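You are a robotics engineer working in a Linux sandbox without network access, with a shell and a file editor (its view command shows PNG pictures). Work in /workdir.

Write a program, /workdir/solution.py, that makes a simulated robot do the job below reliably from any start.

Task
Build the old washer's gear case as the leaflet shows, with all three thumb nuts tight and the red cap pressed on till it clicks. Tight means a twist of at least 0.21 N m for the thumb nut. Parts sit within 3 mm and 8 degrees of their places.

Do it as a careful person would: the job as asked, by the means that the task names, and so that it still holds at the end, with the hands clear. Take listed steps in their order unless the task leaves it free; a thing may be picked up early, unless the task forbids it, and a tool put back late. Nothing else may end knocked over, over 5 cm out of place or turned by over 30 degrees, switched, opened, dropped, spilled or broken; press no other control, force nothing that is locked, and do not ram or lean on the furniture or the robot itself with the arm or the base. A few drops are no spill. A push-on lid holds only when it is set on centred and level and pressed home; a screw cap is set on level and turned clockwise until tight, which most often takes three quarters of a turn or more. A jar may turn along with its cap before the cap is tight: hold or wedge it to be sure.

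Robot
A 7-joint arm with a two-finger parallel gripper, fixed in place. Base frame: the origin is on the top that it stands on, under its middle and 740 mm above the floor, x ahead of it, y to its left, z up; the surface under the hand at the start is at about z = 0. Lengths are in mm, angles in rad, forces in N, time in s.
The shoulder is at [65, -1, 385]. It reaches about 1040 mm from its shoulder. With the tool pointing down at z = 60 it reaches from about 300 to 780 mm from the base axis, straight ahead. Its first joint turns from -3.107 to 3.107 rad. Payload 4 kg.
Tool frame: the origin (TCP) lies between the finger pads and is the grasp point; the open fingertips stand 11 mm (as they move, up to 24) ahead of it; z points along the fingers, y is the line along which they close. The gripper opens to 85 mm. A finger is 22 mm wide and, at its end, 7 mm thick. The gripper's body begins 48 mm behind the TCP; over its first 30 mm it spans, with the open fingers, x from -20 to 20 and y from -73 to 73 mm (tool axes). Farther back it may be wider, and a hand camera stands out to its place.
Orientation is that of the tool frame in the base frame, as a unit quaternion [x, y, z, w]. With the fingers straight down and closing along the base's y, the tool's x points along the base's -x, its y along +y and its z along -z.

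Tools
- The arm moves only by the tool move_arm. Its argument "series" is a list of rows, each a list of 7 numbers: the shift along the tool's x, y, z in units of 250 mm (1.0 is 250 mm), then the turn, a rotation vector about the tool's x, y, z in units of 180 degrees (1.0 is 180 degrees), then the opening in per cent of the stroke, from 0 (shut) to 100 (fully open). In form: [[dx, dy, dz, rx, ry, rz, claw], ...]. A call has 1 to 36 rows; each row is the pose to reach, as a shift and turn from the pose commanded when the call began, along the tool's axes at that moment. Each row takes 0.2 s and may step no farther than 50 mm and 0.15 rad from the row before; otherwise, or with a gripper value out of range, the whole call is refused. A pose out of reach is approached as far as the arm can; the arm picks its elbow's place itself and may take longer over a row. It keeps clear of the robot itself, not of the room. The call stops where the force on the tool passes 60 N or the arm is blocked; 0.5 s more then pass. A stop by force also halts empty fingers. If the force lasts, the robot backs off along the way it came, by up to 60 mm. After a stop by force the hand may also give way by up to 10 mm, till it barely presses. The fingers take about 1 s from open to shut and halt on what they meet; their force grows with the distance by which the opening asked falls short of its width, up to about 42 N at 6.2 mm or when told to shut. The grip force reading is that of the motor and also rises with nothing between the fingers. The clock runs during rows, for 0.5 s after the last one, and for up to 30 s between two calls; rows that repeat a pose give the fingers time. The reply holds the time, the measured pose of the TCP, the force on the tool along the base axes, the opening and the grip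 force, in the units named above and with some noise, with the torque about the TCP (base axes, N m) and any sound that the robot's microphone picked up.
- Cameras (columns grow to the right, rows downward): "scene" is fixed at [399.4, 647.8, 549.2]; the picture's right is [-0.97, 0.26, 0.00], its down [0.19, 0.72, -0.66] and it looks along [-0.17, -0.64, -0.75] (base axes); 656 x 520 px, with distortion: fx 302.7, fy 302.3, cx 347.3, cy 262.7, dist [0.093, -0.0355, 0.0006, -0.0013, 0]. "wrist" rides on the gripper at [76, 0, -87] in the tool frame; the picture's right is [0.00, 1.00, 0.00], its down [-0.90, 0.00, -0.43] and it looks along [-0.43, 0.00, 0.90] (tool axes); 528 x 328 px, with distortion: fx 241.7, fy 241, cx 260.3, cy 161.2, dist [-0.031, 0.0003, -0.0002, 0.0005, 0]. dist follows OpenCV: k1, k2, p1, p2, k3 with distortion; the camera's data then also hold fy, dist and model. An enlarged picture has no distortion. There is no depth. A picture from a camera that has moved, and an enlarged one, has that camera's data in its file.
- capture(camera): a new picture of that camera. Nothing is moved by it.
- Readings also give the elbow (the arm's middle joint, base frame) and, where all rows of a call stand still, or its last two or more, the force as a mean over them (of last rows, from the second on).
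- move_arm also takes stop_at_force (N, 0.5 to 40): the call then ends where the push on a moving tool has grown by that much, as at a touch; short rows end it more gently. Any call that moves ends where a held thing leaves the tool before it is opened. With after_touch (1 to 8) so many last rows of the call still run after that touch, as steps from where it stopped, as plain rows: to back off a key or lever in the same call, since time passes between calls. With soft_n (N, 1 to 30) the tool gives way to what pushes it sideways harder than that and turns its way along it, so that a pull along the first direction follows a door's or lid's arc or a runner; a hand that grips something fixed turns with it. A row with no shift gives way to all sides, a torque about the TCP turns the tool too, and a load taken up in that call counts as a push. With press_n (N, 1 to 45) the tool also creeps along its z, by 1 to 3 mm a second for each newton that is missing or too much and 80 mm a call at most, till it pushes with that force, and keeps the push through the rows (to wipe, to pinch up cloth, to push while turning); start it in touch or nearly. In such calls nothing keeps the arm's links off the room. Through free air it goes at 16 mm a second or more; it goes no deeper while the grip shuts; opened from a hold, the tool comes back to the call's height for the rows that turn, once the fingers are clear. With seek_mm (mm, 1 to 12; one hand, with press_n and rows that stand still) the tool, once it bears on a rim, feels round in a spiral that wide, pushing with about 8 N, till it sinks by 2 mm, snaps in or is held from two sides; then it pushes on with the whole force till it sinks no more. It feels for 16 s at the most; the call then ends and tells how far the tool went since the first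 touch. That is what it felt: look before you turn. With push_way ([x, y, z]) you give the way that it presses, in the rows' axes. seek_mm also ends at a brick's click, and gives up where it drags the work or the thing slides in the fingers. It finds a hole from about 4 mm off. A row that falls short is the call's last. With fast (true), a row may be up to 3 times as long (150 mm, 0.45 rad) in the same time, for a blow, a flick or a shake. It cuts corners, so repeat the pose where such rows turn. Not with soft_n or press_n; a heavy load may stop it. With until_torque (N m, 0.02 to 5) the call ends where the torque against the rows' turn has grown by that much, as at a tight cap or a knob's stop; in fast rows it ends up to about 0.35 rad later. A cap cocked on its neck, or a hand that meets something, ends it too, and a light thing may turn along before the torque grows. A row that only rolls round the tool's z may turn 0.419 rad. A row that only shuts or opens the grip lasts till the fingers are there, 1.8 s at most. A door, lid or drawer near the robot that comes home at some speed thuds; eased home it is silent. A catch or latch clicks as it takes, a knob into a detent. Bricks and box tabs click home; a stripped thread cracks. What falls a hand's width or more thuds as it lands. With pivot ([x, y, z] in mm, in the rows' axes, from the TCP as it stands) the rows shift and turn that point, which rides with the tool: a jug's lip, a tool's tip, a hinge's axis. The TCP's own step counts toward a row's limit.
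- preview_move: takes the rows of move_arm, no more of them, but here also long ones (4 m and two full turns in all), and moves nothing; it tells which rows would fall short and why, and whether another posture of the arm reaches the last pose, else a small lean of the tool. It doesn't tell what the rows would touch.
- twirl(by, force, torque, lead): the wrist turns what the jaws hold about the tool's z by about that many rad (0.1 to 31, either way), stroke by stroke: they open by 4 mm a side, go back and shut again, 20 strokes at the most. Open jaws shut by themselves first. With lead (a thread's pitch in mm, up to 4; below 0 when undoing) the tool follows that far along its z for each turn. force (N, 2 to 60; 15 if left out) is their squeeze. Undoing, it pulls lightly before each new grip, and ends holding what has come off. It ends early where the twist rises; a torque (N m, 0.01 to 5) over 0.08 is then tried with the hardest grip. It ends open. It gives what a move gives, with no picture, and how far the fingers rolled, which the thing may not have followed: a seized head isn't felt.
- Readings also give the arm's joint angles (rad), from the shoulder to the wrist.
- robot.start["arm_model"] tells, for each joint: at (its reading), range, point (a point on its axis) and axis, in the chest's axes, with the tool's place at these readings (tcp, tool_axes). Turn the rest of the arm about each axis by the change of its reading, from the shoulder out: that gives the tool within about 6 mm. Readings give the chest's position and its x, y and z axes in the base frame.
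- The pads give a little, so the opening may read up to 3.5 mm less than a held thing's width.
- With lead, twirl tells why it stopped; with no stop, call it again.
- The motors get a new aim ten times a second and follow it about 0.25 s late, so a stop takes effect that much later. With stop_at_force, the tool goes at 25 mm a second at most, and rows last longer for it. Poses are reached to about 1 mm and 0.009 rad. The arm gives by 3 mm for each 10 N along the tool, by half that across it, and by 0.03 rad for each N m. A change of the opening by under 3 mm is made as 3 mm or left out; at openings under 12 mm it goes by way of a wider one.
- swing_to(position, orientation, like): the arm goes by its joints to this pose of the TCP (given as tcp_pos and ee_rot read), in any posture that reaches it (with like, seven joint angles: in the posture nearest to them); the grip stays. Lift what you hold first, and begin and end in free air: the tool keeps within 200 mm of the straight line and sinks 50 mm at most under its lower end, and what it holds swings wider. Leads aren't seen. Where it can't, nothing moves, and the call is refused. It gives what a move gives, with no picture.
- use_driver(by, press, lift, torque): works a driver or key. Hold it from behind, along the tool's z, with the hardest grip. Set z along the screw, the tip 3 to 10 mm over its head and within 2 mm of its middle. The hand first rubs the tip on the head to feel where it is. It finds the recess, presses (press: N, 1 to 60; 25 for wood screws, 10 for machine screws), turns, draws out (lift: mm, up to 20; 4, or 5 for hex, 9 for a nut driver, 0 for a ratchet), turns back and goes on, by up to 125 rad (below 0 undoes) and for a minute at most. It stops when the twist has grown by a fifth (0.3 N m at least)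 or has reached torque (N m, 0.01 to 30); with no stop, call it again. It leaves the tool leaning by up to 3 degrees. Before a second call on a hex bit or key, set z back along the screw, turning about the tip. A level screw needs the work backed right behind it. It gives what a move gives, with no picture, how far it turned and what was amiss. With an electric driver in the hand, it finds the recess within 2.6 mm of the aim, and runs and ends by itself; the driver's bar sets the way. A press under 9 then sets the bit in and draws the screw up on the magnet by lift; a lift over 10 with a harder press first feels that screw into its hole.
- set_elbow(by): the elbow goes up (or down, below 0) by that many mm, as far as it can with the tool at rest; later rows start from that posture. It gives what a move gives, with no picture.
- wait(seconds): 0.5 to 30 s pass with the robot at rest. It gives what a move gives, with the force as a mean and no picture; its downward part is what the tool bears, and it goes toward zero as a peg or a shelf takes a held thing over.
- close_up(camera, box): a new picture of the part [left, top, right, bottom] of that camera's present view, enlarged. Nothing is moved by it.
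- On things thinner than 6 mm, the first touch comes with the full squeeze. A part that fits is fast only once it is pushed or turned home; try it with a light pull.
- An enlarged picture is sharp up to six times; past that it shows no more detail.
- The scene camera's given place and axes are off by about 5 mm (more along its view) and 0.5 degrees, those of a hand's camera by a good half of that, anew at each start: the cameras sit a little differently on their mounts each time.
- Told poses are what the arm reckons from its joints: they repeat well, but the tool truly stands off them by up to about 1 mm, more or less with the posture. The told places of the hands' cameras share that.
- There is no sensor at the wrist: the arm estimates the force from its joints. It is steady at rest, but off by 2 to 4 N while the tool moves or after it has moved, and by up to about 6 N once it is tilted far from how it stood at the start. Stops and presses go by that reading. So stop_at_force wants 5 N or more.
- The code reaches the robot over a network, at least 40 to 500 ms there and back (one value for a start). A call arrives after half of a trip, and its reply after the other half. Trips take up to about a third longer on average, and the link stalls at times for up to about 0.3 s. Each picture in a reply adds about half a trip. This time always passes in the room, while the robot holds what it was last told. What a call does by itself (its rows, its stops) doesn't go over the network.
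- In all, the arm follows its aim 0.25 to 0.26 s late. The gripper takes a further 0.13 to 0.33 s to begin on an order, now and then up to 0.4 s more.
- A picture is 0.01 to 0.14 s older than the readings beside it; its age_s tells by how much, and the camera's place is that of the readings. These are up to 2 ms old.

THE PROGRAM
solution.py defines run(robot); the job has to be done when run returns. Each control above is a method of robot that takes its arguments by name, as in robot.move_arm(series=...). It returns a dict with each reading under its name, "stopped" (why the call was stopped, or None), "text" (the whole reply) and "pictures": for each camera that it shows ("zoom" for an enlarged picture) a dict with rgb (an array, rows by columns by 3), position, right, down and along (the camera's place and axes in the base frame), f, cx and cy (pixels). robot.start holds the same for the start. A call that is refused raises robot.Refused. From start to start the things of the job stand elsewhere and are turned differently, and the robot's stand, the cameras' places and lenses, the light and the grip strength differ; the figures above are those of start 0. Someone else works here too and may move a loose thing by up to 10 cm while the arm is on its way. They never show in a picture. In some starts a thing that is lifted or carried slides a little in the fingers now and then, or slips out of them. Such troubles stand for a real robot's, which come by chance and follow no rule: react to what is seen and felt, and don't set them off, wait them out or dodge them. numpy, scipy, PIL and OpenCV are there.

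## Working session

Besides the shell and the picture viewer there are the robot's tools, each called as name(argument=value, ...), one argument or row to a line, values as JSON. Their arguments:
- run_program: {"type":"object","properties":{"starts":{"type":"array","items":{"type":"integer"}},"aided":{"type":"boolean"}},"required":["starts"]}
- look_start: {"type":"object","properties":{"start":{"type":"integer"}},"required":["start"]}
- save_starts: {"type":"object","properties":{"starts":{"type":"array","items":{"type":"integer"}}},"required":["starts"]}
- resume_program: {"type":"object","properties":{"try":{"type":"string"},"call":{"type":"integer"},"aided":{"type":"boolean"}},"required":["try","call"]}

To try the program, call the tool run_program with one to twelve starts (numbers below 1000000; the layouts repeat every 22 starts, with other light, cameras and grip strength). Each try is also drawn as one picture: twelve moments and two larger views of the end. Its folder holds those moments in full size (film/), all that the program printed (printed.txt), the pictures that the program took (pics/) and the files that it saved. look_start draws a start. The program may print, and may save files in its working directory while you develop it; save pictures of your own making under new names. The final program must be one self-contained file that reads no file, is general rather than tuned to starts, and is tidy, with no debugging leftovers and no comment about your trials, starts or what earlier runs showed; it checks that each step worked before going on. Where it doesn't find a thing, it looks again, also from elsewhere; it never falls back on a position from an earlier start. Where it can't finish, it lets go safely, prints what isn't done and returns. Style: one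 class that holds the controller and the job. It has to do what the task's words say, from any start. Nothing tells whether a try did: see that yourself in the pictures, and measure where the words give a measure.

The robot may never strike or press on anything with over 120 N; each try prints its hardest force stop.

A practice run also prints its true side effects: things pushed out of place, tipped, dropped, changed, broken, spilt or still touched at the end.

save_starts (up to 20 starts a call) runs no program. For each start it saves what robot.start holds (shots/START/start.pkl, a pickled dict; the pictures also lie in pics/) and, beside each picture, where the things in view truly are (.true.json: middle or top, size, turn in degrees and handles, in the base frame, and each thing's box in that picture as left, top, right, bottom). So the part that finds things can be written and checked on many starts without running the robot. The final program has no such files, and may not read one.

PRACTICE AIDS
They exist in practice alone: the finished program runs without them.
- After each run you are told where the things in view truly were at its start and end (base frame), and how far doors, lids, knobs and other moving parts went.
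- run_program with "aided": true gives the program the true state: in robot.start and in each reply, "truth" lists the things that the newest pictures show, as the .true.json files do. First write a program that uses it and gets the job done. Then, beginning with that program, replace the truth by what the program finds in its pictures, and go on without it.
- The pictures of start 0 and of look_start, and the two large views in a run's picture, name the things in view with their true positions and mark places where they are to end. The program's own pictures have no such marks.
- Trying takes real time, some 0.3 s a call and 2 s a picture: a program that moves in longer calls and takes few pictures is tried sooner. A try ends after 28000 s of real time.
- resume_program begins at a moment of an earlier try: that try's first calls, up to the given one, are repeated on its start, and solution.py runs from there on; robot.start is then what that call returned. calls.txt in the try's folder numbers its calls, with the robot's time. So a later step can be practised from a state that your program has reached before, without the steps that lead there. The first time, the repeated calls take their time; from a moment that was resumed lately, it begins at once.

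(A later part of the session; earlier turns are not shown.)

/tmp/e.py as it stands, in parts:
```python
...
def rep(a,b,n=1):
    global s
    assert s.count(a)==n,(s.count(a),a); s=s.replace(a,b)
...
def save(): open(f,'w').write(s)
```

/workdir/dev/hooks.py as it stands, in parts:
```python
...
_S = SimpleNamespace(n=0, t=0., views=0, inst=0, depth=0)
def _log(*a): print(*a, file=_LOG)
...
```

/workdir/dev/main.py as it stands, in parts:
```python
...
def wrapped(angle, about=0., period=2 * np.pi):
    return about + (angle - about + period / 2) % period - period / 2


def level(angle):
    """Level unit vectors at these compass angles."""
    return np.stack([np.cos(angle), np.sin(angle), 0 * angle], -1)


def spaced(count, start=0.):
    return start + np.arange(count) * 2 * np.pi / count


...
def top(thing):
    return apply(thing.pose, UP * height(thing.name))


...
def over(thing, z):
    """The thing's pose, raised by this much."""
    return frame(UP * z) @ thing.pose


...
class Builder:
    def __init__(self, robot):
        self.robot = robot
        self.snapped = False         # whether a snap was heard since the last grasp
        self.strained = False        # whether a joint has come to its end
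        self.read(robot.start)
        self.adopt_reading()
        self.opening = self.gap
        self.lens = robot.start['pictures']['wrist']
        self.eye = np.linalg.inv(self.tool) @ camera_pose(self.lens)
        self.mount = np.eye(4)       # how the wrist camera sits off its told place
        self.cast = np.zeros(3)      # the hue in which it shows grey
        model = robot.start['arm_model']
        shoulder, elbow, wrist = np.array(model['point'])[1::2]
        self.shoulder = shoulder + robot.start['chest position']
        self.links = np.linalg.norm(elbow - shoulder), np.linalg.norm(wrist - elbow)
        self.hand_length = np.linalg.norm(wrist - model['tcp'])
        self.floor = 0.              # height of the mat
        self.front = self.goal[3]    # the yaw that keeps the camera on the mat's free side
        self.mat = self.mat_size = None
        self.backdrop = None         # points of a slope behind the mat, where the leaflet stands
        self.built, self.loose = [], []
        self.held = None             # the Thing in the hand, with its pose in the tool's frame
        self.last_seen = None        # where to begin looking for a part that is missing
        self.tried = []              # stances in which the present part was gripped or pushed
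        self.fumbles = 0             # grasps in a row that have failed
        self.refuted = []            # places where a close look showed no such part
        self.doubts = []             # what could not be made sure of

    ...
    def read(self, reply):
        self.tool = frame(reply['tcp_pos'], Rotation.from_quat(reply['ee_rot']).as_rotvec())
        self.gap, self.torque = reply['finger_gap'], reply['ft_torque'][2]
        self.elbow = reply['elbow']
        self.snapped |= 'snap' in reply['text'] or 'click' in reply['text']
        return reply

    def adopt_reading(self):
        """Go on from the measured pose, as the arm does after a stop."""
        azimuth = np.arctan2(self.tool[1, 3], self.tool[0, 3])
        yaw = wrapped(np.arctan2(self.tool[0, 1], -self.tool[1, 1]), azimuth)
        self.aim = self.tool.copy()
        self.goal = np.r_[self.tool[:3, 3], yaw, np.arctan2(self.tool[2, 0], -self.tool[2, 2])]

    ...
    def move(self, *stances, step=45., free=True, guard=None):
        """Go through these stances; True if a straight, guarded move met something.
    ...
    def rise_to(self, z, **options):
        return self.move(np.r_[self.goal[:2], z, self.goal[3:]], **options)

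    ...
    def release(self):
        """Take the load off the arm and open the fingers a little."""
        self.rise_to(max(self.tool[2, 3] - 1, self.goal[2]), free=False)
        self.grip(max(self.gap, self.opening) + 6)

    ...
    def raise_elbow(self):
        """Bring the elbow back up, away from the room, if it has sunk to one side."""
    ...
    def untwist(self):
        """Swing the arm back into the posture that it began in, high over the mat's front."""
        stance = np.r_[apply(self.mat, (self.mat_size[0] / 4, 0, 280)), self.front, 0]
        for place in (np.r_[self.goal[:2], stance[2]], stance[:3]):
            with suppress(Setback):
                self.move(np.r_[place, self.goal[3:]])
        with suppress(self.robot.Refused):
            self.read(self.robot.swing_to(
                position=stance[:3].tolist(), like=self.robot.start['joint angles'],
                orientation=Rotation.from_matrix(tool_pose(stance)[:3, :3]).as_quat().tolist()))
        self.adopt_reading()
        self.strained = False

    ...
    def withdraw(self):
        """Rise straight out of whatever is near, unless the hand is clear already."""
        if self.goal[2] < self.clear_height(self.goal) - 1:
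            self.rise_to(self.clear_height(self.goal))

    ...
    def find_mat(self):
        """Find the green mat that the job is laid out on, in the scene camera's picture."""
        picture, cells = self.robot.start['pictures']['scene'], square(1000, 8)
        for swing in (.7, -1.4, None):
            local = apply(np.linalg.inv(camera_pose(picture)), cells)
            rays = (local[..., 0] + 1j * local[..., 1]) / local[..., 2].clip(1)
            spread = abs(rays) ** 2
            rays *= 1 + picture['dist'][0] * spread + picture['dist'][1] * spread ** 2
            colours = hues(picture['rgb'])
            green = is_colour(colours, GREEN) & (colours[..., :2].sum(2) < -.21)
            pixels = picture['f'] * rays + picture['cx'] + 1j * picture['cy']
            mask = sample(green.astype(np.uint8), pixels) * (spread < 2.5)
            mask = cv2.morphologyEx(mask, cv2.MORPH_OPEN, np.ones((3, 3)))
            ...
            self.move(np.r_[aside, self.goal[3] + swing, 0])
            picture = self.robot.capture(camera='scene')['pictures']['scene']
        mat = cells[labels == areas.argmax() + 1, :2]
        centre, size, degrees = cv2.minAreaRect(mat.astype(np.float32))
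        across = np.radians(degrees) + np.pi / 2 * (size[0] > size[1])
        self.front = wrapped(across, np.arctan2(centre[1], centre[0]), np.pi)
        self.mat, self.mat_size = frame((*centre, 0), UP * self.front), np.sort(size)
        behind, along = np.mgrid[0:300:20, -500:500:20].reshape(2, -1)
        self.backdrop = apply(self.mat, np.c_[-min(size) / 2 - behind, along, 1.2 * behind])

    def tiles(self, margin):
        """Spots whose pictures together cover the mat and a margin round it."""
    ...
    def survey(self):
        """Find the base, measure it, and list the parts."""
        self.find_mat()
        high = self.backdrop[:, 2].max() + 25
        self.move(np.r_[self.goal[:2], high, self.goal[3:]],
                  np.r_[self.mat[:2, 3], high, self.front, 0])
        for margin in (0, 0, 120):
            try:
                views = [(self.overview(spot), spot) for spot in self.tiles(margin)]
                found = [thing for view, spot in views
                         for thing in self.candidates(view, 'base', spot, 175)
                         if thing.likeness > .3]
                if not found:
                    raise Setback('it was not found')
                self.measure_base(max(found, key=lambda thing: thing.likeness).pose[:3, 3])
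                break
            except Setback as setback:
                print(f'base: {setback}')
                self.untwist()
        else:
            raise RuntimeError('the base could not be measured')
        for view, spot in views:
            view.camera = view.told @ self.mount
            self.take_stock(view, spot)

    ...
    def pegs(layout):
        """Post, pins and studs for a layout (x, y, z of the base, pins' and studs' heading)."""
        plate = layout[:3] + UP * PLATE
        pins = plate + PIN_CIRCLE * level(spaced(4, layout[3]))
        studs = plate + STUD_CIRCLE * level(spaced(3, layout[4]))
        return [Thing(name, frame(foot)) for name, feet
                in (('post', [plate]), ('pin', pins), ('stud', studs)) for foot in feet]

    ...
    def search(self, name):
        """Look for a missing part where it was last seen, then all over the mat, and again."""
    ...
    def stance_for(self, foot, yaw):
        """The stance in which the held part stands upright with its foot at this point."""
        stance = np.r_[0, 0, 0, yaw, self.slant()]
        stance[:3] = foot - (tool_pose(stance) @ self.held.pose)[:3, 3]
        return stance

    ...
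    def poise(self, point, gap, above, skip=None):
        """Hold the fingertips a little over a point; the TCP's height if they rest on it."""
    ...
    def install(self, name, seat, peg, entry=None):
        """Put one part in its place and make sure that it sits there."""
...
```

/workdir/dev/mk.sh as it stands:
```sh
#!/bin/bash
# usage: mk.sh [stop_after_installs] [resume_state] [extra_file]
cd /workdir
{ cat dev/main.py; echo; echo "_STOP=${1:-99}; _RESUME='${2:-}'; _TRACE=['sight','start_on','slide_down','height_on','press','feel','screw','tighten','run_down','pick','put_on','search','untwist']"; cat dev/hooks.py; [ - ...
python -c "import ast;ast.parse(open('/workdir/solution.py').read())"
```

```bash
cd /workdir; for k in bush sun cover nut pulley ring; do echo "=== $k"; python /tmp/p.py $k 020 023 | cut -c1-200 | awk '{if ($0 ~ / p[0-9]/) print; else n++} END {print n, "without press"}'; done; for k in bearing seal cap; do echo "=== $k"; python /tmp/p.py $k 023 | sed -E 's/ax[^ ]* //g' | cut -c5-200; done
```

```text
=== bush
53 without press
=== sun
17 without press
=== cover
12 without press
=== nut
41 without press
=== pulley
12 without press
=== ring
12 without press
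=== bearing
start2209 @20 S66.9/4 H16.7 p72/17 p71/20 p67/26 p59/27 p56/42 p56/49 H0.64 p56/13 p56/23 H0.64
start2209 @255 S141.0/4 H64.1 p145/14 p144/21 p139/21 p130/20 p117/20 p104/20 H22.5 p104/15 p102/21 p96/22 p86/22 p82/41 p82/49 H1.25
start2216 @20 S66.5/6 H17.2 p73/16 p71/19 p68/28 p60/28 p56/41 p56/47 H0.49 p56/14 p56/25 H0.15
start2216 @272 S140.6/5 H63.5 p144/16 p142/18 p134/18 p122/18 p107/18 p92/18 H10.2 p92/15 p90/18 p82/19 p82/40 H0.82 p82/15 p82/23 H0.62
start2217 @20 S66.9/7 H16.0 p71/19 p69/24 p63/22 p56/28 p56/51 H0.50 p56/15 p56/26 H0.79
start2217 @231 S140.2/5 H64.6 p146/14 p145/20 p140/24 p131/23 p119/24 p107/24 H25.8 p107/15 p107/23 p101/24 p92/23 p82/30 p82/50 H0.67
start2222 @20 S66.4/5 H17.0 p72/14 p71/21 p65/22 p56/25 p56/49 H0.40
start2222 @226 S139.7/4 H64.5 p146/13 p144/18 p140/25 p133/25 p122/26 p112/26 H29.9 p112/17 p112/21 p109/26 p101/26 p90/24 p82/31 H1.64 p82/13 p82/24 H1.22
start4400 @20 S66.2/6 H15.2 p71/19 p68/20 p60/20 p56/38 p56/50 H-0.0 p56/13 p56/24 H-0.1
start4400 @292 S140.2/8 H64.6 p146/18 p145/20 p144/29 p138/30 p129/30 p120/30 H38.0 p120/18 p120/24 p117/30 p111/30 p101/29 p92/30 H10.3 p92/16 p92/22 p88/28 p82/35 p82/48 H0.14
start4406 @20 S66.7/5 H16.8 p72/14 p71/21 p65/21 p56/22 p56/47 p56/48 H0.32 p56/13 p56/24 H0.52
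start4406 @265 S140.0/5 H62.9 p144/14 p140/15 p131/13 p117/13 p101/14 p84/14 H2.61 p83/14 p82/22 p82/33 H1.12
start4412 @20 S65.4/3 H17.1 p73/15 p71/19 p68/27 p60/26 p56/38 p56/48 H0.50 p56/12 p56/22 H0.42
start4412 @242 S139.5/3 H63.1 p144/12 p143/16 p136/17 p126/18 p112/17 p99/18 H17.4 p99/14 p96/17 p90/17 p82/23 p81/44 p82/45 H0.83 p82/13 p82/22 H0.37 p82/13 p82/23 H0.90
start4418 @20 S66.0/5 H14.9 p70/18 p66/17 p58/17 p56/39 p56/51 H0.59 p56/14 p56/23 H0.28
start4418 @247 S140.6/8 H62.7 p144/16 p141/17 p134/16 p123/17 p108/17 p92/18 H10.7 p92/16 p88/17 p82/22 p82/41 H1.06 p82/14 p82/24 H1.34
start4424 @20 S66.5/5 H17.3 p73/16 p71/20 p65/26 p57/26 p56/47 p56/50 H0.53 p56/16 p56/25 H0.70
start4424 @249 S140.3/7 H62.7 p145/14 p141/15 p133/13 p120/15 p104/16 p88/15 H6.58 p87/15 p83/14 p82/32 p82/41 H0.57 p82/16 p82/25 H1.32
=== seal
start2209 @724 S141.2/2 H33.1 p149/18 p148/22 p140/15 p128/15 p115/20 p115/44 H-1.1
start2216 @751 S140.4/4 H29.4 p140/7 p134/9 p122/10 p115/26 p115/48 H0.05 p115/13 p115/24 H0.41
start2217 @708 S140.9/5 H33.1 p149/17 p149/21 p149/31 p134/9 p116/9 p115/43 H-0.4 p115/14 p115/24 H-0.2
start2222 @719 S140.0/4 H28.5 p140/8 p133/8 p122/9 p115/27 p115/47 H-0.3 p115/12 p115/23 H-0.2
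start4400 @808 S140.2/7 H33.0 p145/13 p140/11 p130/13 p115/13 p115/47 H-0.3 p115/15 p115/26 H0.39
start4406 @769 S140.2/6 H30.5 p145/15 p141/15 p134/15 p122/17 p115/34 p115/49 H0.41
start4412 @733 S140.5/2 H33.1 p149/16 p149/22 p140/13 p128/13 p115/19 p115/43 H-0.4 p115/11 p115/22 H-0.4
start4418 @739 S141.3/4 H30.0 p143/12 p137/10 p126/9 p115/18 p115/45 H-0.1
start4424 @767 S141.0/6 H29.4 p142/11 p137/10 p126/11 p115/18 p115/50 H-0.0
=== cap
start2209 @773 S141.1/-0 H1.26 p148/13 p147/20 H-0.0
start2216 @808 S141.0/1 H1.88 p148/14 p148/20 p147/30 H0.70
start2217 @768 S142.3/5 H1.11 p148/19 p147/22 H0.04
start2222 @776 S141.5/0 H1.34 p148/15 p147/22 H0.29
start4400 @865 S139.7/2 H1.83 p148/18 p148/23 p147/33 H0.53
start4406 @818 S140.0/0 H1.96 p148/17 p148/23 p147/32 H0.75
start4412 @791 S140.7/-2 H1.09 p148/13 p147/19 H-0.4
start4418 @815 S143.0/2 H1.59 p148/13 p148/22 p147/30 H0.35
start4424 @844 S141.1/-0 H1.56 p148/15 p147/22 H0.35
```

```bash
cd /workdir; cat /tmp/e.py; head -30 dev/x_drop.py; python - <<'E'
exec(open('/tmp/e.py').read())
rep("""        self.elbow = reply['elbow']
""","""        self.elbow, self.wrist = reply['elbow'], reply['joint angles'][-1]
""")
rep("""        yaw = wrapped(np.arctan2(self.tool[0, 1], -self.tool[1, 1]), azimuth)
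""","""        yaw = wrapped(np.arctan2(self.tool[0, 1], -self.tool[1, 1]), azimuth + self.wrist)
""")
save()
E
grep -n "self.wrist" dev/main.py
python - <<'E'
# check the winding rule on logged calls: yaw ~ azimuth + j7
import re,glob,numpy as np
mx=0
for f in glob.glob('/workdir/runs/02*/log.txt'):
    for l in open(f):
        m=re.search(r'j7=(\S+)',l)
        if m: mx=max(mx,abs(float(m.group(1))))
print(mx)
E
```

```text
f='/workdir/dev/main.py'; s=open(f).read()
def rep(a,b,n=1):
    global s
    assert s.count(a)==n,(s.count(a),a); s=s.replace(a,b)
def between(a,b,new):
    global s
    i=s.index(a); j=s.index(b,i); s=s[:i]+new+s[j:]
def save(): open(f,'w').write(s)

def _truthof(self, word):
    r = self.robot.capture(camera='wrist'); t = r.get('truth', []); t = t['things'] if isinstance(t, dict) else t
    return [(x['centre'], x['tilt']) for x in t if word in x['name'] and x['tilt'] > 3]
_pick0 = Builder.pick
def _pick(self, name):
    _pick0(self, name)
    if name not in _S.todo: return
    mode = _S.todo.pop(name); rng = _S.rng; base = self.built[0].pose[:3, 3]
    self.withdraw()
    if mode == 'base':
        self.travel(np.r_[base[:2] + rng.uniform(35, 85) * level(rng.uniform(0, 6.28))[:2], 0, self.front, 0])
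    else:
        choices = []
        for _ in range(300):
            lean = rng.choice([1.08, 1.08, -.63]) if name in ('bush', 'sun') else 1.08
            yaw = self.front + rng.uniform(-3, 3); spot = np.r_[rng.uniform(80, 640), rng.uniform(280, 450), 0]
            part = Thing(name, tool_pose(np.r_[0, 0, 0, yaw, lean]) @ self.held.pose)
            stance = np.r_[spot + np.r_[-middle(part)[:2], self.floor + 10 - surface(part)[:, 2].min()], yaw, lean]
            there = Thing(name, tool_pose(stance) @ self.held.pose)
            if not any(overlap(there, o) for o in self.built + self.loose): choices.append((rng.uniform(0, 20), stance, self.gap + 14))
        stance, _ = self.roomiest(choices); self.travel(stance); self.move(stance, step=8, guard=10)
    self.grip(self.gap + 14); self.held = None; self.last_seen = self.tool[:3, 3].copy()
    self.rise_to(self.goal[2] + 60)
    _log('DD', name, mode, _r(self.last_seen, 0), _truthof(self, name))
    raise Setback('forced drop')
Builder.pick = _pick
_sd0 = Builder.set_down
def _sd(self):
    name = self.held.name; _log('SD', name, 'slant', round(self.slant(), 2)); _sd0(self); _log('SD done', _r(self.goal, 2), _truthof(self, name))
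289:        self.elbow, self.wrist = reply['elbow'], reply['joint angles'][-1]
296:        yaw = wrapped(np.arctan2(self.tool[0, 1], -self.tool[1, 1]), azimuth + self.wrist)
3.06
```

```bash
cd /workdir; grep -c set_elbow runs/023_*/log.txt; grep -h set_elbow runs/023_start2216/log.txt runs/023_start4418/log.txt | cut -c1-220 | head; python - <<'E'
exec(open('/tmp/e.py').read())
rep("""        high = self.backdrop[:, 2].max() + 25
        self.move(np.r_[self.goal[:2], high, self.goal[3:]],
                  np.r_[self.mat[:2, 3], high, self.front, 0])
        for margin in (0, 0, 120):
            try:
""","""        for margin in (0, 0, 120):
            try:
                self.move(np.r_[self.goal[:2], self.aloft, self.goal[3:]],
                          np.r_[self.mat[:2, 3], self.aloft, self.front, 0])
                self.raise_elbow()
""")
rep("""        self.backdrop = None         # points of a slope behind the mat, where the leaflet stands
""","""        self.backdrop = None         # points of a slope behind the mat, where the leaflet stands
        self.aloft = None            # a height at which the hand passes over that slope
""")
rep("""along, 1.2 * behind])
""","""along, 1.2 * behind])
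        self.aloft = self.backdrop[:, 2].max() + 25
""")
rep("(self.mat_size[0] / 4, 0, 280)), self.front, 0]","(self.mat_size[0] / 4, 0, self.aloft)), self.front, 0]")
rep("""        for swing in (.7, -1.4, None):
""","""        toward = np.sign(np.cross(self.goal[:3], picture['position'])[2])
        for swing in (.4 * toward, .4 * toward, None):
""")
save()
E
cat > dev/x_wig.py <<'E'


_START = int(_os.path.basename(_os.getcwd()).split('start')[-1]) if 'start' in _os.path.basename(_os.getcwd()) else int(_os.getpid())
def _mode(): return (_S.inst + _START) % 4
def _wiggle(self, z, twist, yaw=None):
    centre = np.r_[self.goal[:2], z, self.goal[3:]]
    if twist:
        if self.held:
            foot = self.foot(); foot[2] += z - self.tool[2, 3]
            self.move(centre, *(self.stance_for(foot, centre[3] + a) for a in (.25, -.25, 0)), step=4, free=False)
        else:
            self.move(centre, *(centre + (0, 0, 0, a, 0) for a in (.25, -.25, 0)), step=4, free=False)
    else:
        self.move(centre, *(centre + np.r_[way, 0, 0] for way in 1.6 * level(spaced(8))), centre, step=4, free=False)
_slide0 = Builder.slide_down
def _slide(self, seat, yaw):
    if self.held.name != 'planet': return _slide0(self, seat, yaw)
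    _log('MODE', _mode())
    if _mode() > 1: return False
    for _ in range(7):
        before = self.foot()
        self.move(self.stance_for(np.r_[before[:2], seat[2, 3] - 2], yaw), step=4, guard=12)
        if self.foot()[2] < seat[2, 3] + 1.5: return True
        _wiggle(self, self.tool[2, 3] - 4.5, _mode())
        if self.foot()[2] < seat[2, 3] + 1.5: return True
        if self.foot()[2] > before[2] - .3: break
    return False
Builder.slide_down = _slide
_press0 = Builder.press
def _press(self, thing, above):
    if thing.name != 'planet': return _press0(self, thing, above)
    home = self.poise(top(thing), 15, above)
    done = False
    for _ in range(6):
        before = self.tool[2, 3]
        self.rise_to(home - 3, step=3, guard=8)
        self.rise_to(self.tool[2, 3] - 5, step=4, free=False)
        if self.tool[2, 3] > home + 1.5: _wiggle(self, self.tool[2, 3] - 7, _mode() % 2)
        done = self.tool[2, 3] < home + 1.5
        if done or self.tool[2, 3] > before - .5: break
    self.release(); self.withdraw()
    return done
Builder.press = _press
def _build(self):
    self.survey()
    base, post, *pegs = self.built
    bushes = [self.install('bush', over(pin, 0), pin) for pin in pegs[:4]]
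    for bush in bushes:
        self.install('planet', over(bush, 10), bush)
Builder.build = _build
E
grep -n "_DROPS\|getcwd" dev/x_drop.py | head -5; dev/mk.sh 99 "" dev/x_wig.py
```

```text
runs/023_start2209/log.txt:2
runs/023_start2216/log.txt:2
runs/023_start2217/log.txt:1
runs/023_start2222/log.txt:1
runs/023_start4400/log.txt:2
runs/023_start4406/log.txt:1
runs/023_start4412/log.txt:3
runs/023_start4418/log.txt:2
runs/023_start4422/log.txt:0
runs/023_start4424/log.txt:0
#318 t=512 r=2 set_elbow[0] raise_elbow<travel {'by': 59.39973864129365} p=[349.9, 345.7, 154.0] F=[1.9, -0.7, 0.3] T=[0.2, 0.23, 0.23] gap=14.8 gf=0.1 j7=1.98 stops so far: 1, the hardest at 60 N
#465 t=788 r=1 set_elbow[0] raise_elbow<travel {'by': 55.145602091162345} p=[411.3, 382.2, 151.7] F=[3.1, -0.1, -0.5] T=[0.09, 0.39, 0.23] gap=37.6 gf=0.1 j7=-1.84 stops so far: 1, the hardest at 60 N
#293 t=463 r=1 set_elbow[0] raise_elbow<travel {'by': 54.65567542841802} p=[351.0, 345.6, 153.2] F=[-2.3, -0.3, 1.3] T=[0.16, -0.29, 0.0] gap=13.7 gf=0.1 j7=1.96 stops so far: 1, the hardest at 112 N
#452 t=747 r=1 set_elbow[0] raise_elbow<travel {'by': 51.37044079513407} p=[412.7, 382.3, 151.8] F=[-0.8, 0.0, 0.3] T=[0.12, -0.15, 0.06] gap=37.1 gf=0.1 j7=-1.89 stops so far: 1, the hardest at 112 N
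34:    number = int(_os.getcwd().split('start')[-1]); _S.todo = {}
35:    if number not in _DROPS: return _build0(self)
48:_DROPS = (0, 1, 4, 8, 2)
```

run_program(
  starts=[4422,4418,4400,2216,2204,2212,2214,4401,4407,4417,2203,2206],
)

```text
start 4422: the program ran to its end; ended at 295 s after 182 calls; force stops 0; side effects: none; picture: runs/024_start4422/film.png
truly, at the start (base frame, mm): thrust bearing middle [478.0, 472.0, 20.0], turned -180.0 degrees; thrust bearing middle [528.0, 472.0, 20.0], turned -180.0 degrees; flanged bush middle [485.0, 415.0, 26.0], turned -180.0 degrees; planet gear middle [215.0, 465.0, 21.0], turned -180.0 degrees; flanged bush middle [540.0, 415.0, 26.0], turned -180.0 degrees; planet gear middle [153.0, 465.0, 21.0], turned -180.0 degrees; flanged bush middle [595.0, 415.0, 26.0], turned -180.0 degrees; planet gear middle [91.0, 465.0, 21.0], turned -180.0 degrees; flanged bush middle [650.0, 415.0, 26.0], turned -180.0 degrees; planet gear middle [29.0, 465.0, 21.0], turned -180.0 degrees; sun gear shaft middle [485.0, 340.0, 51.0], turned -180.0 degrees; ring gear middle [615.0, 298.0, 27.0], turned -180.0 degrees; gear case cover middle [160.0, 303.0, 19.0], turned 180.0 degrees; shaft seal middle [25.0, 270.0, 20.0], turned -180.0 degrees; belt pulley middle [28.0, 345.0, 16.0], turned -180.0 degrees; thumb nut middle [585.0, 472.0, 16.0], turned -180.0 degrees
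truly, at the end (base frame, mm): thrust bearing middle [478.0, 472.0, 20.0], turned -180.0 degrees; thrust bearing middle [528.0, 472.0, 20.0], turned -180.0 degrees; flanged bush middle [382.0, 345.0, 40.0], turned 119.0 degrees; planet gear middle [382.0, 345.0, 45.0], turned 171.0 degrees; flanged bush middle [350.0, 377.0, 40.0], turned -179.0 degrees; planet gear middle [350.0, 377.0, 45.0], turned 180.0 degrees; flanged bush middle [319.0, 345.0, 40.0], turned -135.0 degrees; planet gear middle [319.0, 345.0, 45.0], turned -180.0 degrees; flanged bush middle [350.0, 314.0, 40.0], turned -159.0 degrees; planet gear middle [350.0, 314.0, 45.0], turned 177.0 degrees; sun gear shaft middle [485.0, 340.0, 51.0], turned -180.0 degrees; ring gear middle [615.0, 298.0, 27.0], turned -180.0 degrees; gear case cover middle [160.0, 303.0, 19.0], turned -180.0 degrees; shaft seal middle [25.0, 270.0, 20.0], turned -180.0 degrees; belt pulley middle [28.0, 345.0, 16.0], turned -180.0 degrees; thumb nut middle [585.0, 472.0, 16.0], turned -180.0 degrees
The gear case is built: the thumb nuts are tight and the cap has clicked.

start 4418: the program ran to its end; ended at 288 s after 179 calls; force stops 0; side effects: none; picture: runs/024_start4418/film.png
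truly, at the start (base frame, mm): thrust bearing middle [478.0, 472.0, 20.0], turned -180.0 degrees; thrust bearing middle [528.0, 472.0, 20.0], turned -180.0 degrees; flanged bush middle [485.0, 415.0, 26.0], turned -180.0 degrees; planet gear middle [215.0, 465.0, 21.0], turned -180.0 degrees; flanged bush middle [540.0, 415.0, 26.0], turned -180.0 degrees; planet gear middle [153.0, 465.0, 21.0], turned -180.0 degrees; flanged bush middle [595.0, 415.0, 26.0], turned -180.0 degrees; planet gear middle [91.0, 465.0, 21.0], turned -180.0 degrees; flanged bush middle [650.0, 415.0, 26.0], turned -180.0 degrees; planet gear middle [29.0, 465.0, 21.0], turned -180.0 degrees; sun gear shaft middle [485.0, 340.0, 51.0], turned -180.0 degrees; ring gear middle [615.0, 298.0, 27.0], turned -180.0 degrees; gear case cover middle [160.0, 303.0, 19.0], turned 180.0 degrees; shaft seal middle [25.0, 270.0, 20.0], turned -180.0 degrees; belt pulley middle [28.0, 345.0, 16.0], turned -180.0 degrees; thumb nut middle [585.0, 472.0, 16.0], turned -180.0 degrees
truly, at the end (base frame, mm): thrust bearing middle [478.0, 472.0, 20.0], turned -180.0 degrees; thrust bearing middle [528.0, 472.0, 20.0], turned -180.0 degrees; flanged bush middle [350.0, 377.0, 40.0], turned -179.0 degrees; planet gear middle [351.0, 377.0, 45.0], turned -168.0 degrees; flanged bush middle [319.0, 345.0, 40.0], turned -138.0 degrees; planet gear middle [319.0, 345.0, 45.0], turned 179.0 degrees; flanged bush middle [350.0, 314.0, 40.0], turned 180.0 degrees; planet gear middle [351.0, 314.0, 45.0], turned 180.0 degrees; flanged bush middle [382.0, 345.0, 40.0], turned 157.0 degrees; planet gear middle [382.0, 346.0, 45.0], turned -174.0 degrees; sun gear shaft middle [485.0, 340.0, 51.0], turned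 -180.0 degrees; ring gear middle [615.0, 298.0, 27.0], turned -180.0 degrees; gear case cover middle [160.0, 303.0, 19.0], turned -180.0 degrees; shaft seal middle [25.0, 270.0, 20.0], turned -180.0 degrees; belt pulley middle [28.0, 345.0, 16.0], turned -180.0 degrees; thumb nut middle [585.0, 472.0, 16.0], turned -180.0 degrees
The gear case is built: the thumb nuts are tight and the cap has clicked.

start 4400: the program ran to its end; ended at 253 s after 177 calls; force stops 0; side effects: none; picture: runs/024_start4400/film.png
truly, at the start (base frame, mm): thrust bearing middle [478.0, 472.0, 20.0], turned -180.0 degrees; thrust bearing middle [528.0, 472.0, 20.0], turned -180.0 degrees; flanged bush middle [485.0, 415.0, 26.0], turned -180.0 degrees; planet gear middle [215.0, 465.0, 21.0], turned -180.0 degrees; flanged bush middle [540.0, 415.0, 26.0], turned -180.0 degrees; planet gear middle [153.0, 465.0, 21.0], turned -180.0 degrees; flanged bush middle [595.0, 415.0, 26.0], turned -180.0 degrees; planet gear middle [91.0, 465.0, 21.0], turned -180.0 degrees; flanged bush middle [650.0, 415.0, 26.0], turned -180.0 degrees; planet gear middle [29.0, 465.0, 21.0], turned -180.0 degrees; sun gear shaft middle [485.0, 340.0, 51.0], turned -180.0 degrees; ring gear middle [615.0, 298.0, 27.0], turned -180.0 degrees; gear case cover middle [160.0, 303.0, 19.0], turned 180.0 degrees; shaft seal middle [25.0, 270.0, 20.0], turned -180.0 degrees; belt pulley middle [28.0, 345.0, 16.0], turned -180.0 degrees; thumb nut middle [585.0, 472.0, 16.0], turned -180.0 degrees
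truly, at the end (base frame, mm): thrust bearing middle [478.0, 472.0, 20.0], turned -180.0 degrees; thrust bearing middle [528.0, 472.0, 20.0], turned -180.0 degrees; flanged bush middle [350.0, 377.0, 40.0], turned 175.0 degrees; planet gear middle [350.0, 377.0, 45.0], turned 180.0 degrees; flanged bush middle [318.0, 345.0, 40.0], turned -128.0 degrees; planet gear middle [318.0, 345.0, 45.0], turned 174.0 degrees; flanged bush middle [350.0, 314.0, 40.0], turned -174.0 degrees; planet gear middle [350.0, 314.0, 45.0], turned -171.0 degrees; flanged bush middle [382.0, 345.0, 40.0], turned 135.0 degrees; planet gear middle [382.0, 345.0, 45.0], turned 180.0 degrees; sun gear shaft middle [485.0, 340.0, 51.0], turned -180.0 degrees; ring gear middle [615.0, 298.0, 27.0], turned -180.0 degrees; gear case cover middle [160.0, 303.0, 19.0], turned 180.0 degrees; shaft seal middle [25.0, 270.0, 20.0], turned 180.0 degrees; belt pulley middle [28.0, 345.0, 16.0], turned -180.0 degrees; thumb nut middle [585.0, 472.0, 16.0], turned -180.0 degrees
The gear case is built: the thumb nuts are tight and the cap has clicked.

start 2216: the program ran to its end; ended at 315 s after 189 calls; force stops 0; side effects: none; picture: runs/024_start2216/film.png
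truly, at the start (base frame, mm): thrust bearing middle [478.0, 472.0, 20.0], turned -180.0 degrees; thrust bearing middle [528.0, 472.0, 20.0], turned -180.0 degrees; flanged bush middle [485.0, 415.0, 26.0], turned -180.0 degrees; planet gear middle [215.0, 465.0, 21.0], turned -180.0 degrees; flanged bush middle [540.0, 415.0, 26.0], turned -180.0 degrees; planet gear middle [153.0, 465.0, 21.0], turned -180.0 degrees; flanged bush middle [595.0, 415.0, 26.0], turned -180.0 degrees; planet gear middle [91.0, 465.0, 21.0], turned -180.0 degrees; flanged bush middle [650.0, 415.0, 26.0], turned -180.0 degrees; planet gear middle [29.0, 465.0, 21.0], turned -180.0 degrees; sun gear shaft middle [485.0, 340.0, 51.0], turned -180.0 degrees; ring gear middle [615.0, 298.0, 27.0], turned -180.0 degrees; gear case cover middle [160.0, 303.0, 19.0], turned 180.0 degrees; shaft seal middle [25.0, 270.0, 20.0], turned -180.0 degrees; belt pulley middle [28.0, 345.0, 16.0], turned -180.0 degrees; thumb nut middle [585.0, 472.0, 16.0], turned -180.0 degrees
truly, at the end (base frame, mm): thrust bearing middle [478.0, 472.0, 20.0], turned -180.0 degrees; thrust bearing middle [528.0, 472.0, 20.0], turned -180.0 degrees; flanged bush middle [382.0, 345.0, 40.0], turned 135.0 degrees; planet gear middle [382.0, 345.0, 45.0], turned 180.0 degrees; flanged bush middle [350.0, 377.0, 40.0], turned -180.0 degrees; planet gear middle [350.0, 377.0, 45.0], turned -179.0 degrees; flanged bush middle [319.0, 345.0, 40.0], turned -135.0 degrees; planet gear middle [318.0, 345.0, 45.0], turned 180.0 degrees; flanged bush middle [350.0, 313.0, 40.0], turned -158.0 degrees; planet gear middle [350.0, 314.0, 45.0], turned 173.0 degrees; sun gear shaft middle [485.0, 340.0, 51.0], turned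 -180.0 degrees; ring gear middle [615.0, 298.0, 27.0], turned -180.0 degrees; gear case cover middle [160.0, 303.0, 19.0], turned -180.0 degrees; shaft seal middle [25.0, 270.0, 20.0], turned -180.0 degrees; belt pulley middle [28.0, 345.0, 16.0], turned -180.0 degrees; thumb nut middle [585.0, 472.0, 16.0], turned -180.0 degrees
The gear case is built: the thumb nuts are tight and the cap has clicked.

start 2204: the program ran to its end; ended at 280 s after 185 calls; force stops 0; side effects: none; picture: runs/024_start2204/film.png
truly, at the start (base frame, mm): thrust bearing middle [478.0, 472.0, 20.0], turned -180.0 degrees; thrust bearing middle [528.0, 472.0, 20.0], turned -180.0 degrees; flanged bush middle [485.0, 415.0, 26.0], turned -180.0 degrees; planet gear middle [215.0, 465.0, 21.0], turned -180.0 degrees; flanged bush middle [540.0, 415.0, 26.0], turned -180.0 degrees; planet gear middle [153.0, 465.0, 21.0], turned -180.0 degrees; flanged bush middle [595.0, 415.0, 26.0], turned -180.0 degrees; planet gear middle [91.0, 465.0, 21.0], turned -180.0 degrees; flanged bush middle [650.0, 415.0, 26.0], turned -180.0 degrees; planet gear middle [29.0, 465.0, 21.0], turned -180.0 degrees; sun gear shaft middle [485.0, 340.0, 51.0], turned -180.0 degrees; ring gear middle [615.0, 298.0, 27.0], turned -180.0 degrees; gear case cover middle [160.0, 303.0, 19.0], turned 180.0 degrees; shaft seal middle [25.0, 270.0, 20.0], turned -180.0 degrees; belt pulley middle [28.0, 345.0, 16.0], turned -180.0 degrees; thumb nut middle [585.0, 472.0, 16.0], turned -180.0 degrees
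truly, at the end (base frame, mm): thrust bearing middle [478.0, 472.0, 20.0], turned -180.0 degrees; thrust bearing middle [528.0, 472.0, 20.0], turned -180.0 degrees; flanged bush middle [382.0, 345.0, 40.0], turned 135.0 degrees; planet gear middle [382.0, 345.0, 45.0], turned 179.0 degrees; flanged bush middle [351.0, 377.0, 40.0], turned -180.0 degrees; planet gear middle [351.0, 376.0, 45.0], turned -178.0 degrees; flanged bush middle [319.0, 346.0, 40.0], turned -135.0 degrees; planet gear middle [319.0, 346.0, 45.0], turned 177.0 degrees; flanged bush middle [351.0, 314.0, 40.0], turned -158.0 degrees; planet gear middle [351.0, 314.0, 45.0], turned -180.0 degrees; sun gear shaft middle [485.0, 340.0, 51.0], turned -180.0 degrees; ring gear middle [615.0, 298.0, 27.0], turned -180.0 degrees; gear case cover middle [160.0, 303.0, 19.0], turned -180.0 degrees; shaft seal middle [25.0, 270.0, 20.0], turned -180.0 degrees; belt pulley middle [28.0, 345.0, 16.0], turned -180.0 degrees; thumb nut middle [585.0, 472.0, 16.0], turned -180.0 degrees
The gear case is built: the thumb nuts are tight and the cap has clicked.

start 2212: the program ran to its end; ended at 346 s after 201 calls; force stops 0; side effects: none; picture: runs/024_start2212/film.png
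truly, at the start (base frame, mm): thrust bearing middle [478.0, 472.0, 20.0], turned -180.0 degrees; thrust bearing middle [528.0, 472.0, 20.0], turned -180.0 degrees; flanged bush middle [485.0, 415.0, 26.0], turned -180.0 degrees; planet gear middle [215.0, 465.0, 21.0], turned -180.0 degrees; flanged bush middle [540.0, 415.0, 26.0], turned -180.0 degrees; planet gear middle [153.0, 465.0, 21.0], turned -180.0 degrees; flanged bush middle [595.0, 415.0, 26.0], turned -180.0 degrees; planet gear middle [91.0, 465.0, 21.0], turned -180.0 degrees; flanged bush middle [650.0, 415.0, 26.0], turned -180.0 degrees; planet gear middle [29.0, 465.0, 21.0], turned -180.0 degrees; sun gear shaft middle [485.0, 340.0, 51.0], turned -180.0 degrees; ring gear middle [615.0, 298.0, 27.0], turned -180.0 degrees; gear case cover middle [160.0, 303.0, 19.0], turned 180.0 degrees; shaft seal middle [25.0, 270.0, 20.0], turned -180.0 degrees; belt pulley middle [28.0, 345.0, 16.0], turned -180.0 degrees; thumb nut middle [585.0, 472.0, 16.0], turned -180.0 degrees
truly, at the end (base frame, mm): thrust bearing middle [478.0, 472.0, 20.0], turned -180.0 degrees; thrust bearing middle [528.0, 472.0, 20.0], turned -180.0 degrees; flanged bush middle [382.0, 346.0, 40.0], turned 136.0 degrees; planet gear middle [382.0, 346.0, 45.0], turned 179.0 degrees; flanged bush middle [350.0, 377.0, 40.0], turned -180.0 degrees; planet gear middle [350.0, 377.0, 45.0], turned 179.0 degrees; flanged bush middle [319.0, 345.0, 40.0], turned -135.0 degrees; planet gear middle [318.0, 346.0, 45.0], turned -177.0 degrees; flanged bush middle [350.0, 314.0, 40.0], turned -158.0 degrees; planet gear middle [350.0, 314.0, 45.0], turned -176.0 degrees; sun gear shaft middle [485.0, 340.0, 51.0], turned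 -180.0 degrees; ring gear middle [615.0, 298.0, 27.0], turned -180.0 degrees; gear case cover middle [160.0, 303.0, 19.0], turned -180.0 degrees; shaft seal middle [25.0, 270.0, 20.0], turned -180.0 degrees; belt pulley middle [28.0, 345.0, 16.0], turned -180.0 degrees; thumb nut middle [585.0, 472.0, 16.0], turned -180.0 degrees
The gear case is built: the thumb nuts are tight and the cap has clicked.

start 2214: the program ran to its end; ended at 259 s after 181 calls; force stops 0; side effects: none; picture: runs/024_start2214/film.png
truly, at the start (base frame, mm): thrust bearing middle [478.0, 472.0, 20.0], turned -180.0 degrees; thrust bearing middle [528.0, 472.0, 20.0], turned -180.0 degrees; flanged bush middle [485.0, 415.0, 26.0], turned -180.0 degrees; planet gear middle [215.0, 465.0, 21.0], turned -180.0 degrees; flanged bush middle [540.0, 415.0, 26.0], turned -180.0 degrees; planet gear middle [153.0, 465.0, 21.0], turned -180.0 degrees; flanged bush middle [595.0, 415.0, 26.0], turned -180.0 degrees; planet gear middle [91.0, 465.0, 21.0], turned -180.0 degrees; flanged bush middle [650.0, 415.0, 26.0], turned -180.0 degrees; planet gear middle [29.0, 465.0, 21.0], turned -180.0 degrees; sun gear shaft middle [485.0, 340.0, 51.0], turned -180.0 degrees; ring gear middle [615.0, 298.0, 27.0], turned -180.0 degrees; gear case cover middle [160.0, 303.0, 19.0], turned 180.0 degrees; shaft seal middle [25.0, 270.0, 20.0], turned -180.0 degrees; belt pulley middle [28.0, 345.0, 16.0], turned -180.0 degrees; thumb nut middle [585.0, 472.0, 16.0], turned -180.0 degrees
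truly, at the end (base frame, mm): thrust bearing middle [478.0, 472.0, 20.0], turned -180.0 degrees; thrust bearing middle [528.0, 472.0, 20.0], turned -180.0 degrees; flanged bush middle [382.0, 345.0, 40.0], turned 122.0 degrees; planet gear middle [381.0, 345.0, 45.0], turned 165.0 degrees; flanged bush middle [350.0, 377.0, 40.0], turned 179.0 degrees; planet gear middle [351.0, 377.0, 45.0], turned 180.0 degrees; flanged bush middle [319.0, 345.0, 40.0], turned -133.0 degrees; planet gear middle [318.0, 345.0, 45.0], turned -180.0 degrees; flanged bush middle [350.0, 314.0, 40.0], turned -158.0 degrees; planet gear middle [351.0, 314.0, 45.0], turned 180.0 degrees; sun gear shaft middle [485.0, 340.0, 51.0], turned -180.0 degrees; ring gear middle [615.0, 298.0, 27.0], turned -180.0 degrees; gear case cover middle [160.0, 303.0, 19.0], turned -180.0 degrees; shaft seal middle [25.0, 270.0, 20.0], turned -180.0 degrees; belt pulley middle [28.0, 345.0, 16.0], turned -180.0 degrees; thumb nut middle [585.0, 472.0, 16.0], turned -180.0 degrees
The gear case is built: the thumb nuts are tight and the cap has clicked.

start 4401: the program ran to its end; ended at 261 s after 183 calls; force stops 0; side effects: none; picture: runs/024_start4401/film.png
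truly, at the start (base frame, mm): thrust bearing middle [478.0, 472.0, 20.0], turned -180.0 degrees; thrust bearing middle [528.0, 472.0, 20.0], turned -180.0 degrees; flanged bush middle [485.0, 415.0, 26.0], turned -180.0 degrees; planet gear middle [215.0, 465.0, 21.0], turned -180.0 degrees; flanged bush middle [540.0, 415.0, 26.0], turned -180.0 degrees; planet gear middle [153.0, 465.0, 21.0], turned -180.0 degrees; flanged bush middle [595.0, 415.0, 26.0], turned -180.0 degrees; planet gear middle [91.0, 465.0, 21.0], turned -180.0 degrees; flanged bush middle [650.0, 415.0, 26.0], turned -180.0 degrees; planet gear middle [29.0, 465.0, 21.0], turned -180.0 degrees; sun gear shaft middle [485.0, 340.0, 51.0], turned -180.0 degrees; ring gear middle [615.0, 298.0, 27.0], turned -180.0 degrees; gear case cover middle [160.0, 303.0, 19.0], turned 180.0 degrees; shaft seal middle [25.0, 270.0, 20.0], turned -180.0 degrees; belt pulley middle [28.0, 345.0, 16.0], turned -180.0 degrees; thumb nut middle [585.0, 472.0, 16.0], turned -180.0 degrees
truly, at the end (base frame, mm): thrust bearing middle [478.0, 472.0, 20.0], turned -180.0 degrees; thrust bearing middle [528.0, 472.0, 20.0], turned -180.0 degrees; flanged bush middle [350.0, 377.0, 40.0], turned 180.0 degrees; planet gear middle [350.0, 377.0, 45.0], turned 179.0 degrees; flanged bush middle [318.0, 345.0, 40.0], turned -147.0 degrees; planet gear middle [318.0, 345.0, 45.0], turned 164.0 degrees; flanged bush middle [350.0, 313.0, 40.0], turned -179.0 degrees; planet gear middle [350.0, 313.0, 45.0], turned 180.0 degrees; flanged bush middle [382.0, 345.0, 40.0], turned 152.0 degrees; planet gear middle [382.0, 345.0, 45.0], turned 180.0 degrees; sun gear shaft middle [485.0, 340.0, 51.0], turned -180.0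 degrees; ring gear middle [615.0, 298.0, 27.0], turned -180.0 degrees; gear case cover middle [160.0, 303.0, 19.0], turned -180.0 degrees; shaft seal middle [25.0, 270.0, 20.0], turned -180.0 degrees; belt pulley middle [28.0, 345.0, 16.0], turned -180.0 degrees; thumb nut middle [585.0, 472.0, 16.0], turned -180.0 degrees
The gear case is built: the thumb nuts are tight and the cap has clicked.

start 4407: the program ran to its end; ended at 332 s after 195 calls; force stops 0; side effects: none; picture: runs/024_start4407/film.png
truly, at the start (base frame, mm): thrust bearing middle [478.0, 472.0, 20.0], turned -180.0 degrees; thrust bearing middle [528.0, 472.0, 20.0], turned -180.0 degrees; flanged bush middle [485.0, 415.0, 26.0], turned -180.0 degrees; planet gear middle [215.0, 465.0, 21.0], turned -180.0 degrees; flanged bush middle [540.0, 415.0, 26.0], turned -180.0 degrees; planet gear middle [153.0, 465.0, 21.0], turned -180.0 degrees; flanged bush middle [595.0, 415.0, 26.0], turned -180.0 degrees; planet gear middle [91.0, 465.0, 21.0], turned -180.0 degrees; flanged bush middle [650.0, 415.0, 26.0], turned -180.0 degrees; planet gear middle [29.0, 465.0, 21.0], turned -180.0 degrees; sun gear shaft middle [485.0, 340.0, 51.0], turned -180.0 degrees; ring gear middle [615.0, 298.0, 27.0], turned -180.0 degrees; gear case cover middle [160.0, 303.0, 19.0], turned 180.0 degrees; shaft seal middle [25.0, 270.0, 20.0], turned -180.0 degrees; belt pulley middle [28.0, 345.0, 16.0], turned -180.0 degrees; thumb nut middle [585.0, 472.0, 16.0], turned -180.0 degrees
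truly, at the end (base frame, mm): thrust bearing middle [478.0, 472.0, 20.0], turned -180.0 degrees; thrust bearing middle [528.0, 472.0, 20.0], turned -180.0 degrees; flanged bush middle [382.0, 345.0, 40.0], turned 127.0 degrees; planet gear middle [382.0, 345.0, 45.0], turned 180.0 degrees; flanged bush middle [350.0, 377.0, 40.0], turned -179.0 degrees; planet gear middle [350.0, 377.0, 45.0], turned 179.0 degrees; flanged bush middle [319.0, 345.0, 40.0], turned -135.0 degrees; planet gear middle [319.0, 345.0, 45.0], turned 179.0 degrees; flanged bush middle [350.0, 314.0, 40.0], turned -163.0 degrees; planet gear middle [350.0, 313.0, 45.0], turned 169.0 degrees; sun gear shaft middle [485.0, 340.0, 51.0], turned -180.0 degrees; ring gear middle [615.0, 298.0, 27.0], turned -180.0 degrees; gear case cover middle [160.0, 303.0, 19.0], turned 180.0 degrees; shaft seal middle [25.0, 270.0, 20.0], turned -180.0 degrees; belt pulley middle [28.0, 345.0, 16.0], turned -180.0 degrees; thumb nut middle [585.0, 472.0, 16.0], turned -180.0 degrees
The gear case is built: the thumb nuts are tight and the cap has clicked.

start 4417: the program ran to its end; ended at 325 s after 205 calls; force stops 0; side effects: none; picture: runs/024_start4417/film.png
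truly, at the start (base frame, mm): thrust bearing middle [478.0, 472.0, 20.0], turned -180.0 degrees; thrust bearing middle [528.0, 472.0, 20.0], turned -180.0 degrees; flanged bush middle [485.0, 415.0, 26.0], turned -180.0 degrees; planet gear middle [215.0, 465.0, 21.0], turned -180.0 degrees; flanged bush middle [540.0, 415.0, 26.0], turned -180.0 degrees; planet gear middle [153.0, 465.0, 21.0], turned -180.0 degrees; flanged bush middle [595.0, 415.0, 26.0], turned -180.0 degrees; planet gear middle [91.0, 465.0, 21.0], turned -180.0 degrees; flanged bush middle [650.0, 415.0, 26.0], turned -180.0 degrees; planet gear middle [29.0, 465.0, 21.0], turned -180.0 degrees; sun gear shaft middle [485.0, 340.0, 51.0], turned -180.0 degrees; ring gear middle [615.0, 298.0, 27.0], turned -180.0 degrees; gear case cover middle [160.0, 303.0, 19.0], turned 180.0 degrees; shaft seal middle [25.0, 270.0, 20.0], turned -180.0 degrees; belt pulley middle [28.0, 345.0, 16.0], turned -180.0 degrees; thumb nut middle [585.0, 472.0, 16.0], turned -180.0 degrees
truly, at the end (base frame, mm): thrust bearing middle [478.0, 472.0, 20.0], turned -180.0 degrees; thrust bearing middle [528.0, 472.0, 20.0], turned -180.0 degrees; flanged bush middle [382.0, 345.0, 40.0], turned 127.0 degrees; planet gear middle [382.0, 345.0, 45.0], turned -177.0 degrees; flanged bush middle [350.0, 377.0, 40.0], turned 179.0 degrees; planet gear middle [350.0, 377.0, 45.0], turned 175.0 degrees; flanged bush middle [319.0, 346.0, 40.0], turned -135.0 degrees; planet gear middle [319.0, 346.0, 45.0], turned -180.0 degrees; flanged bush middle [350.0, 314.0, 40.0], turned -151.0 degrees; planet gear middle [350.0, 314.0, 45.0], turned 180.0 degrees; sun gear shaft middle [485.0, 340.0, 51.0], turned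 -180.0 degrees; ring gear middle [615.0, 298.0, 27.0], turned -180.0 degrees; gear case cover middle [160.0, 303.0, 19.0], turned -180.0 degrees; shaft seal middle [25.0, 270.0, 20.0], turned -180.0 degrees; belt pulley middle [28.0, 345.0, 16.0], turned -180.0 degrees; thumb nut middle [585.0, 472.0, 16.0], turned -180.0 degrees
planet: stopped in row 2: the held thing left the tool; the commanded pose is now the measured one
The gear case is built: the thumb nuts are tight and the cap has clicked.

start 2203: the program ran to its end; ended at 321 s after 195 calls; force stops 0; side effects: none; picture: runs/024_start2203/film.png
truly, at the start (base frame, mm): thrust bearing middle [478.0, 472.0, 20.0], turned -180.0 degrees; thrust bearing middle [528.0, 472.0, 20.0], turned -180.0 degrees; flanged bush middle [485.0, 415.0, 26.0], turned -180.0 degrees; planet gear middle [215.0, 465.0, 21.0], turned -180.0 degrees; flanged bush middle [540.0, 415.0, 26.0], turned -180.0 degrees; planet gear middle [153.0, 465.0, 21.0], turned -180.0 degrees; flanged bush middle [595.0, 415.0, 26.0], turned -180.0 degrees; planet gear middle [91.0, 465.0, 21.0], turned -180.0 degrees; flanged bush middle [650.0, 415.0, 26.0], turned -180.0 degrees; planet gear middle [29.0, 465.0, 21.0], turned -180.0 degrees; sun gear shaft middle [485.0, 340.0, 51.0], turned -180.0 degrees; ring gear middle [615.0, 298.0, 27.0], turned -180.0 degrees; gear case cover middle [160.0, 303.0, 19.0], turned 180.0 degrees; shaft seal middle [25.0, 270.0, 20.0], turned -180.0 degrees; belt pulley middle [28.0, 345.0, 16.0], turned -180.0 degrees; thumb nut middle [585.0, 472.0, 16.0], turned -180.0 degrees
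truly, at the end (base frame, mm): thrust bearing middle [478.0, 472.0, 20.0], turned -180.0 degrees; thrust bearing middle [528.0, 472.0, 20.0], turned -180.0 degrees; flanged bush middle [382.0, 345.0, 40.0], turned 135.0 degrees; planet gear middle [382.0, 345.0, 45.0], turned -179.0 degrees; flanged bush middle [350.0, 377.0, 40.0], turned 174.0 degrees; planet gear middle [350.0, 377.0, 45.0], turned 180.0 degrees; flanged bush middle [319.0, 345.0, 40.0], turned -135.0 degrees; planet gear middle [318.0, 346.0, 45.0], turned 177.0 degrees; flanged bush middle [350.0, 314.0, 40.0], turned 173.0 degrees; planet gear middle [350.0, 313.0, 45.0], turned 160.0 degrees; sun gear shaft middle [485.0, 340.0, 51.0], turned -180.0 degrees; ring gear middle [615.0, 298.0, 27.0], turned -180.0 degrees; gear case cover middle [160.0, 303.0, 19.0], turned -180.0 degrees; shaft seal middle [25.0, 270.0, 20.0], turned -180.0 degrees; belt pulley middle [28.0, 345.0, 16.0], turned -180.0 degrees; thumb nut middle [585.0, 472.0, 16.0], turned -180.0 degrees
The gear case is built: the thumb nuts are tight and the cap has clicked.

start 2206: the program ran to its end; ended at 300 s after 203 calls; force stops 0; side effects: none; picture: runs/024_start2206/film.png
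truly, at the start (base frame, mm): thrust bearing middle [478.0, 472.0, 20.0], turned -180.0 degrees; thrust bearing middle [528.0, 472.0, 20.0], turned -180.0 degrees; flanged bush middle [485.0, 415.0, 26.0], turned -180.0 degrees; planet gear middle [215.0, 465.0, 21.0], turned -180.0 degrees; flanged bush middle [540.0, 415.0, 26.0], turned -180.0 degrees; planet gear middle [153.0, 465.0, 21.0], turned -180.0 degrees; flanged bush middle [595.0, 415.0, 26.0], turned -180.0 degrees; planet gear middle [91.0, 465.0, 21.0], turned -180.0 degrees; flanged bush middle [650.0, 415.0, 26.0], turned -180.0 degrees; planet gear middle [29.0, 465.0, 21.0], turned -180.0 degrees; sun gear shaft middle [485.0, 340.0, 51.0], turned -180.0 degrees; ring gear middle [615.0, 298.0, 27.0], turned -180.0 degrees; gear case cover middle [160.0, 303.0, 19.0], turned 180.0 degrees; shaft seal middle [25.0, 270.0, 20.0], turned -180.0 degrees; belt pulley middle [28.0, 345.0, 16.0], turned -180.0 degrees; thumb nut middle [585.0, 472.0, 16.0], turned -180.0 degrees
truly, at the end (base frame, mm): thrust bearing middle [478.0, 472.0, 20.0], turned 180.0 degrees; thrust bearing middle [528.0, 472.0, 20.0], turned 180.0 degrees; flanged bush middle [381.0, 345.0, 40.0], turned 128.0 degrees; planet gear middle [381.0, 345.0, 45.0], turned 168.0 degrees; flanged bush middle [350.0, 377.0, 40.0], turned 180.0 degrees; planet gear middle [350.0, 377.0, 45.0], turned -180.0 degrees; flanged bush middle [318.0, 345.0, 40.0], turned -135.0 degrees; planet gear middle [318.0, 345.0, 45.0], turned 164.0 degrees; flanged bush middle [350.0, 314.0, 40.0], turned -179.0 degrees; planet gear middle [349.0, 314.0, 45.0], turned -180.0 degrees; sun gear shaft middle [485.0, 340.0, 51.0], turned 180.0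 degrees; ring gear middle [615.0, 298.0, 27.0], turned 180.0 degrees; gear case cover middle [160.0, 303.0, 19.0], turned 180.0 degrees; shaft seal middle [25.0, 270.0, 20.0], turned 180.0 degrees; belt pulley middle [28.0, 345.0, 16.0], turned 180.0 degrees; thumb nut middle [585.0, 472.0, 16.0], turned 180.0 degrees
bush: the fingers closed on nothing
planet: stopped in row 8: the held thing left the tool; the commanded pose is now the measured one
The gear case is built: the thumb nuts are tight and the cap has clicked.
```

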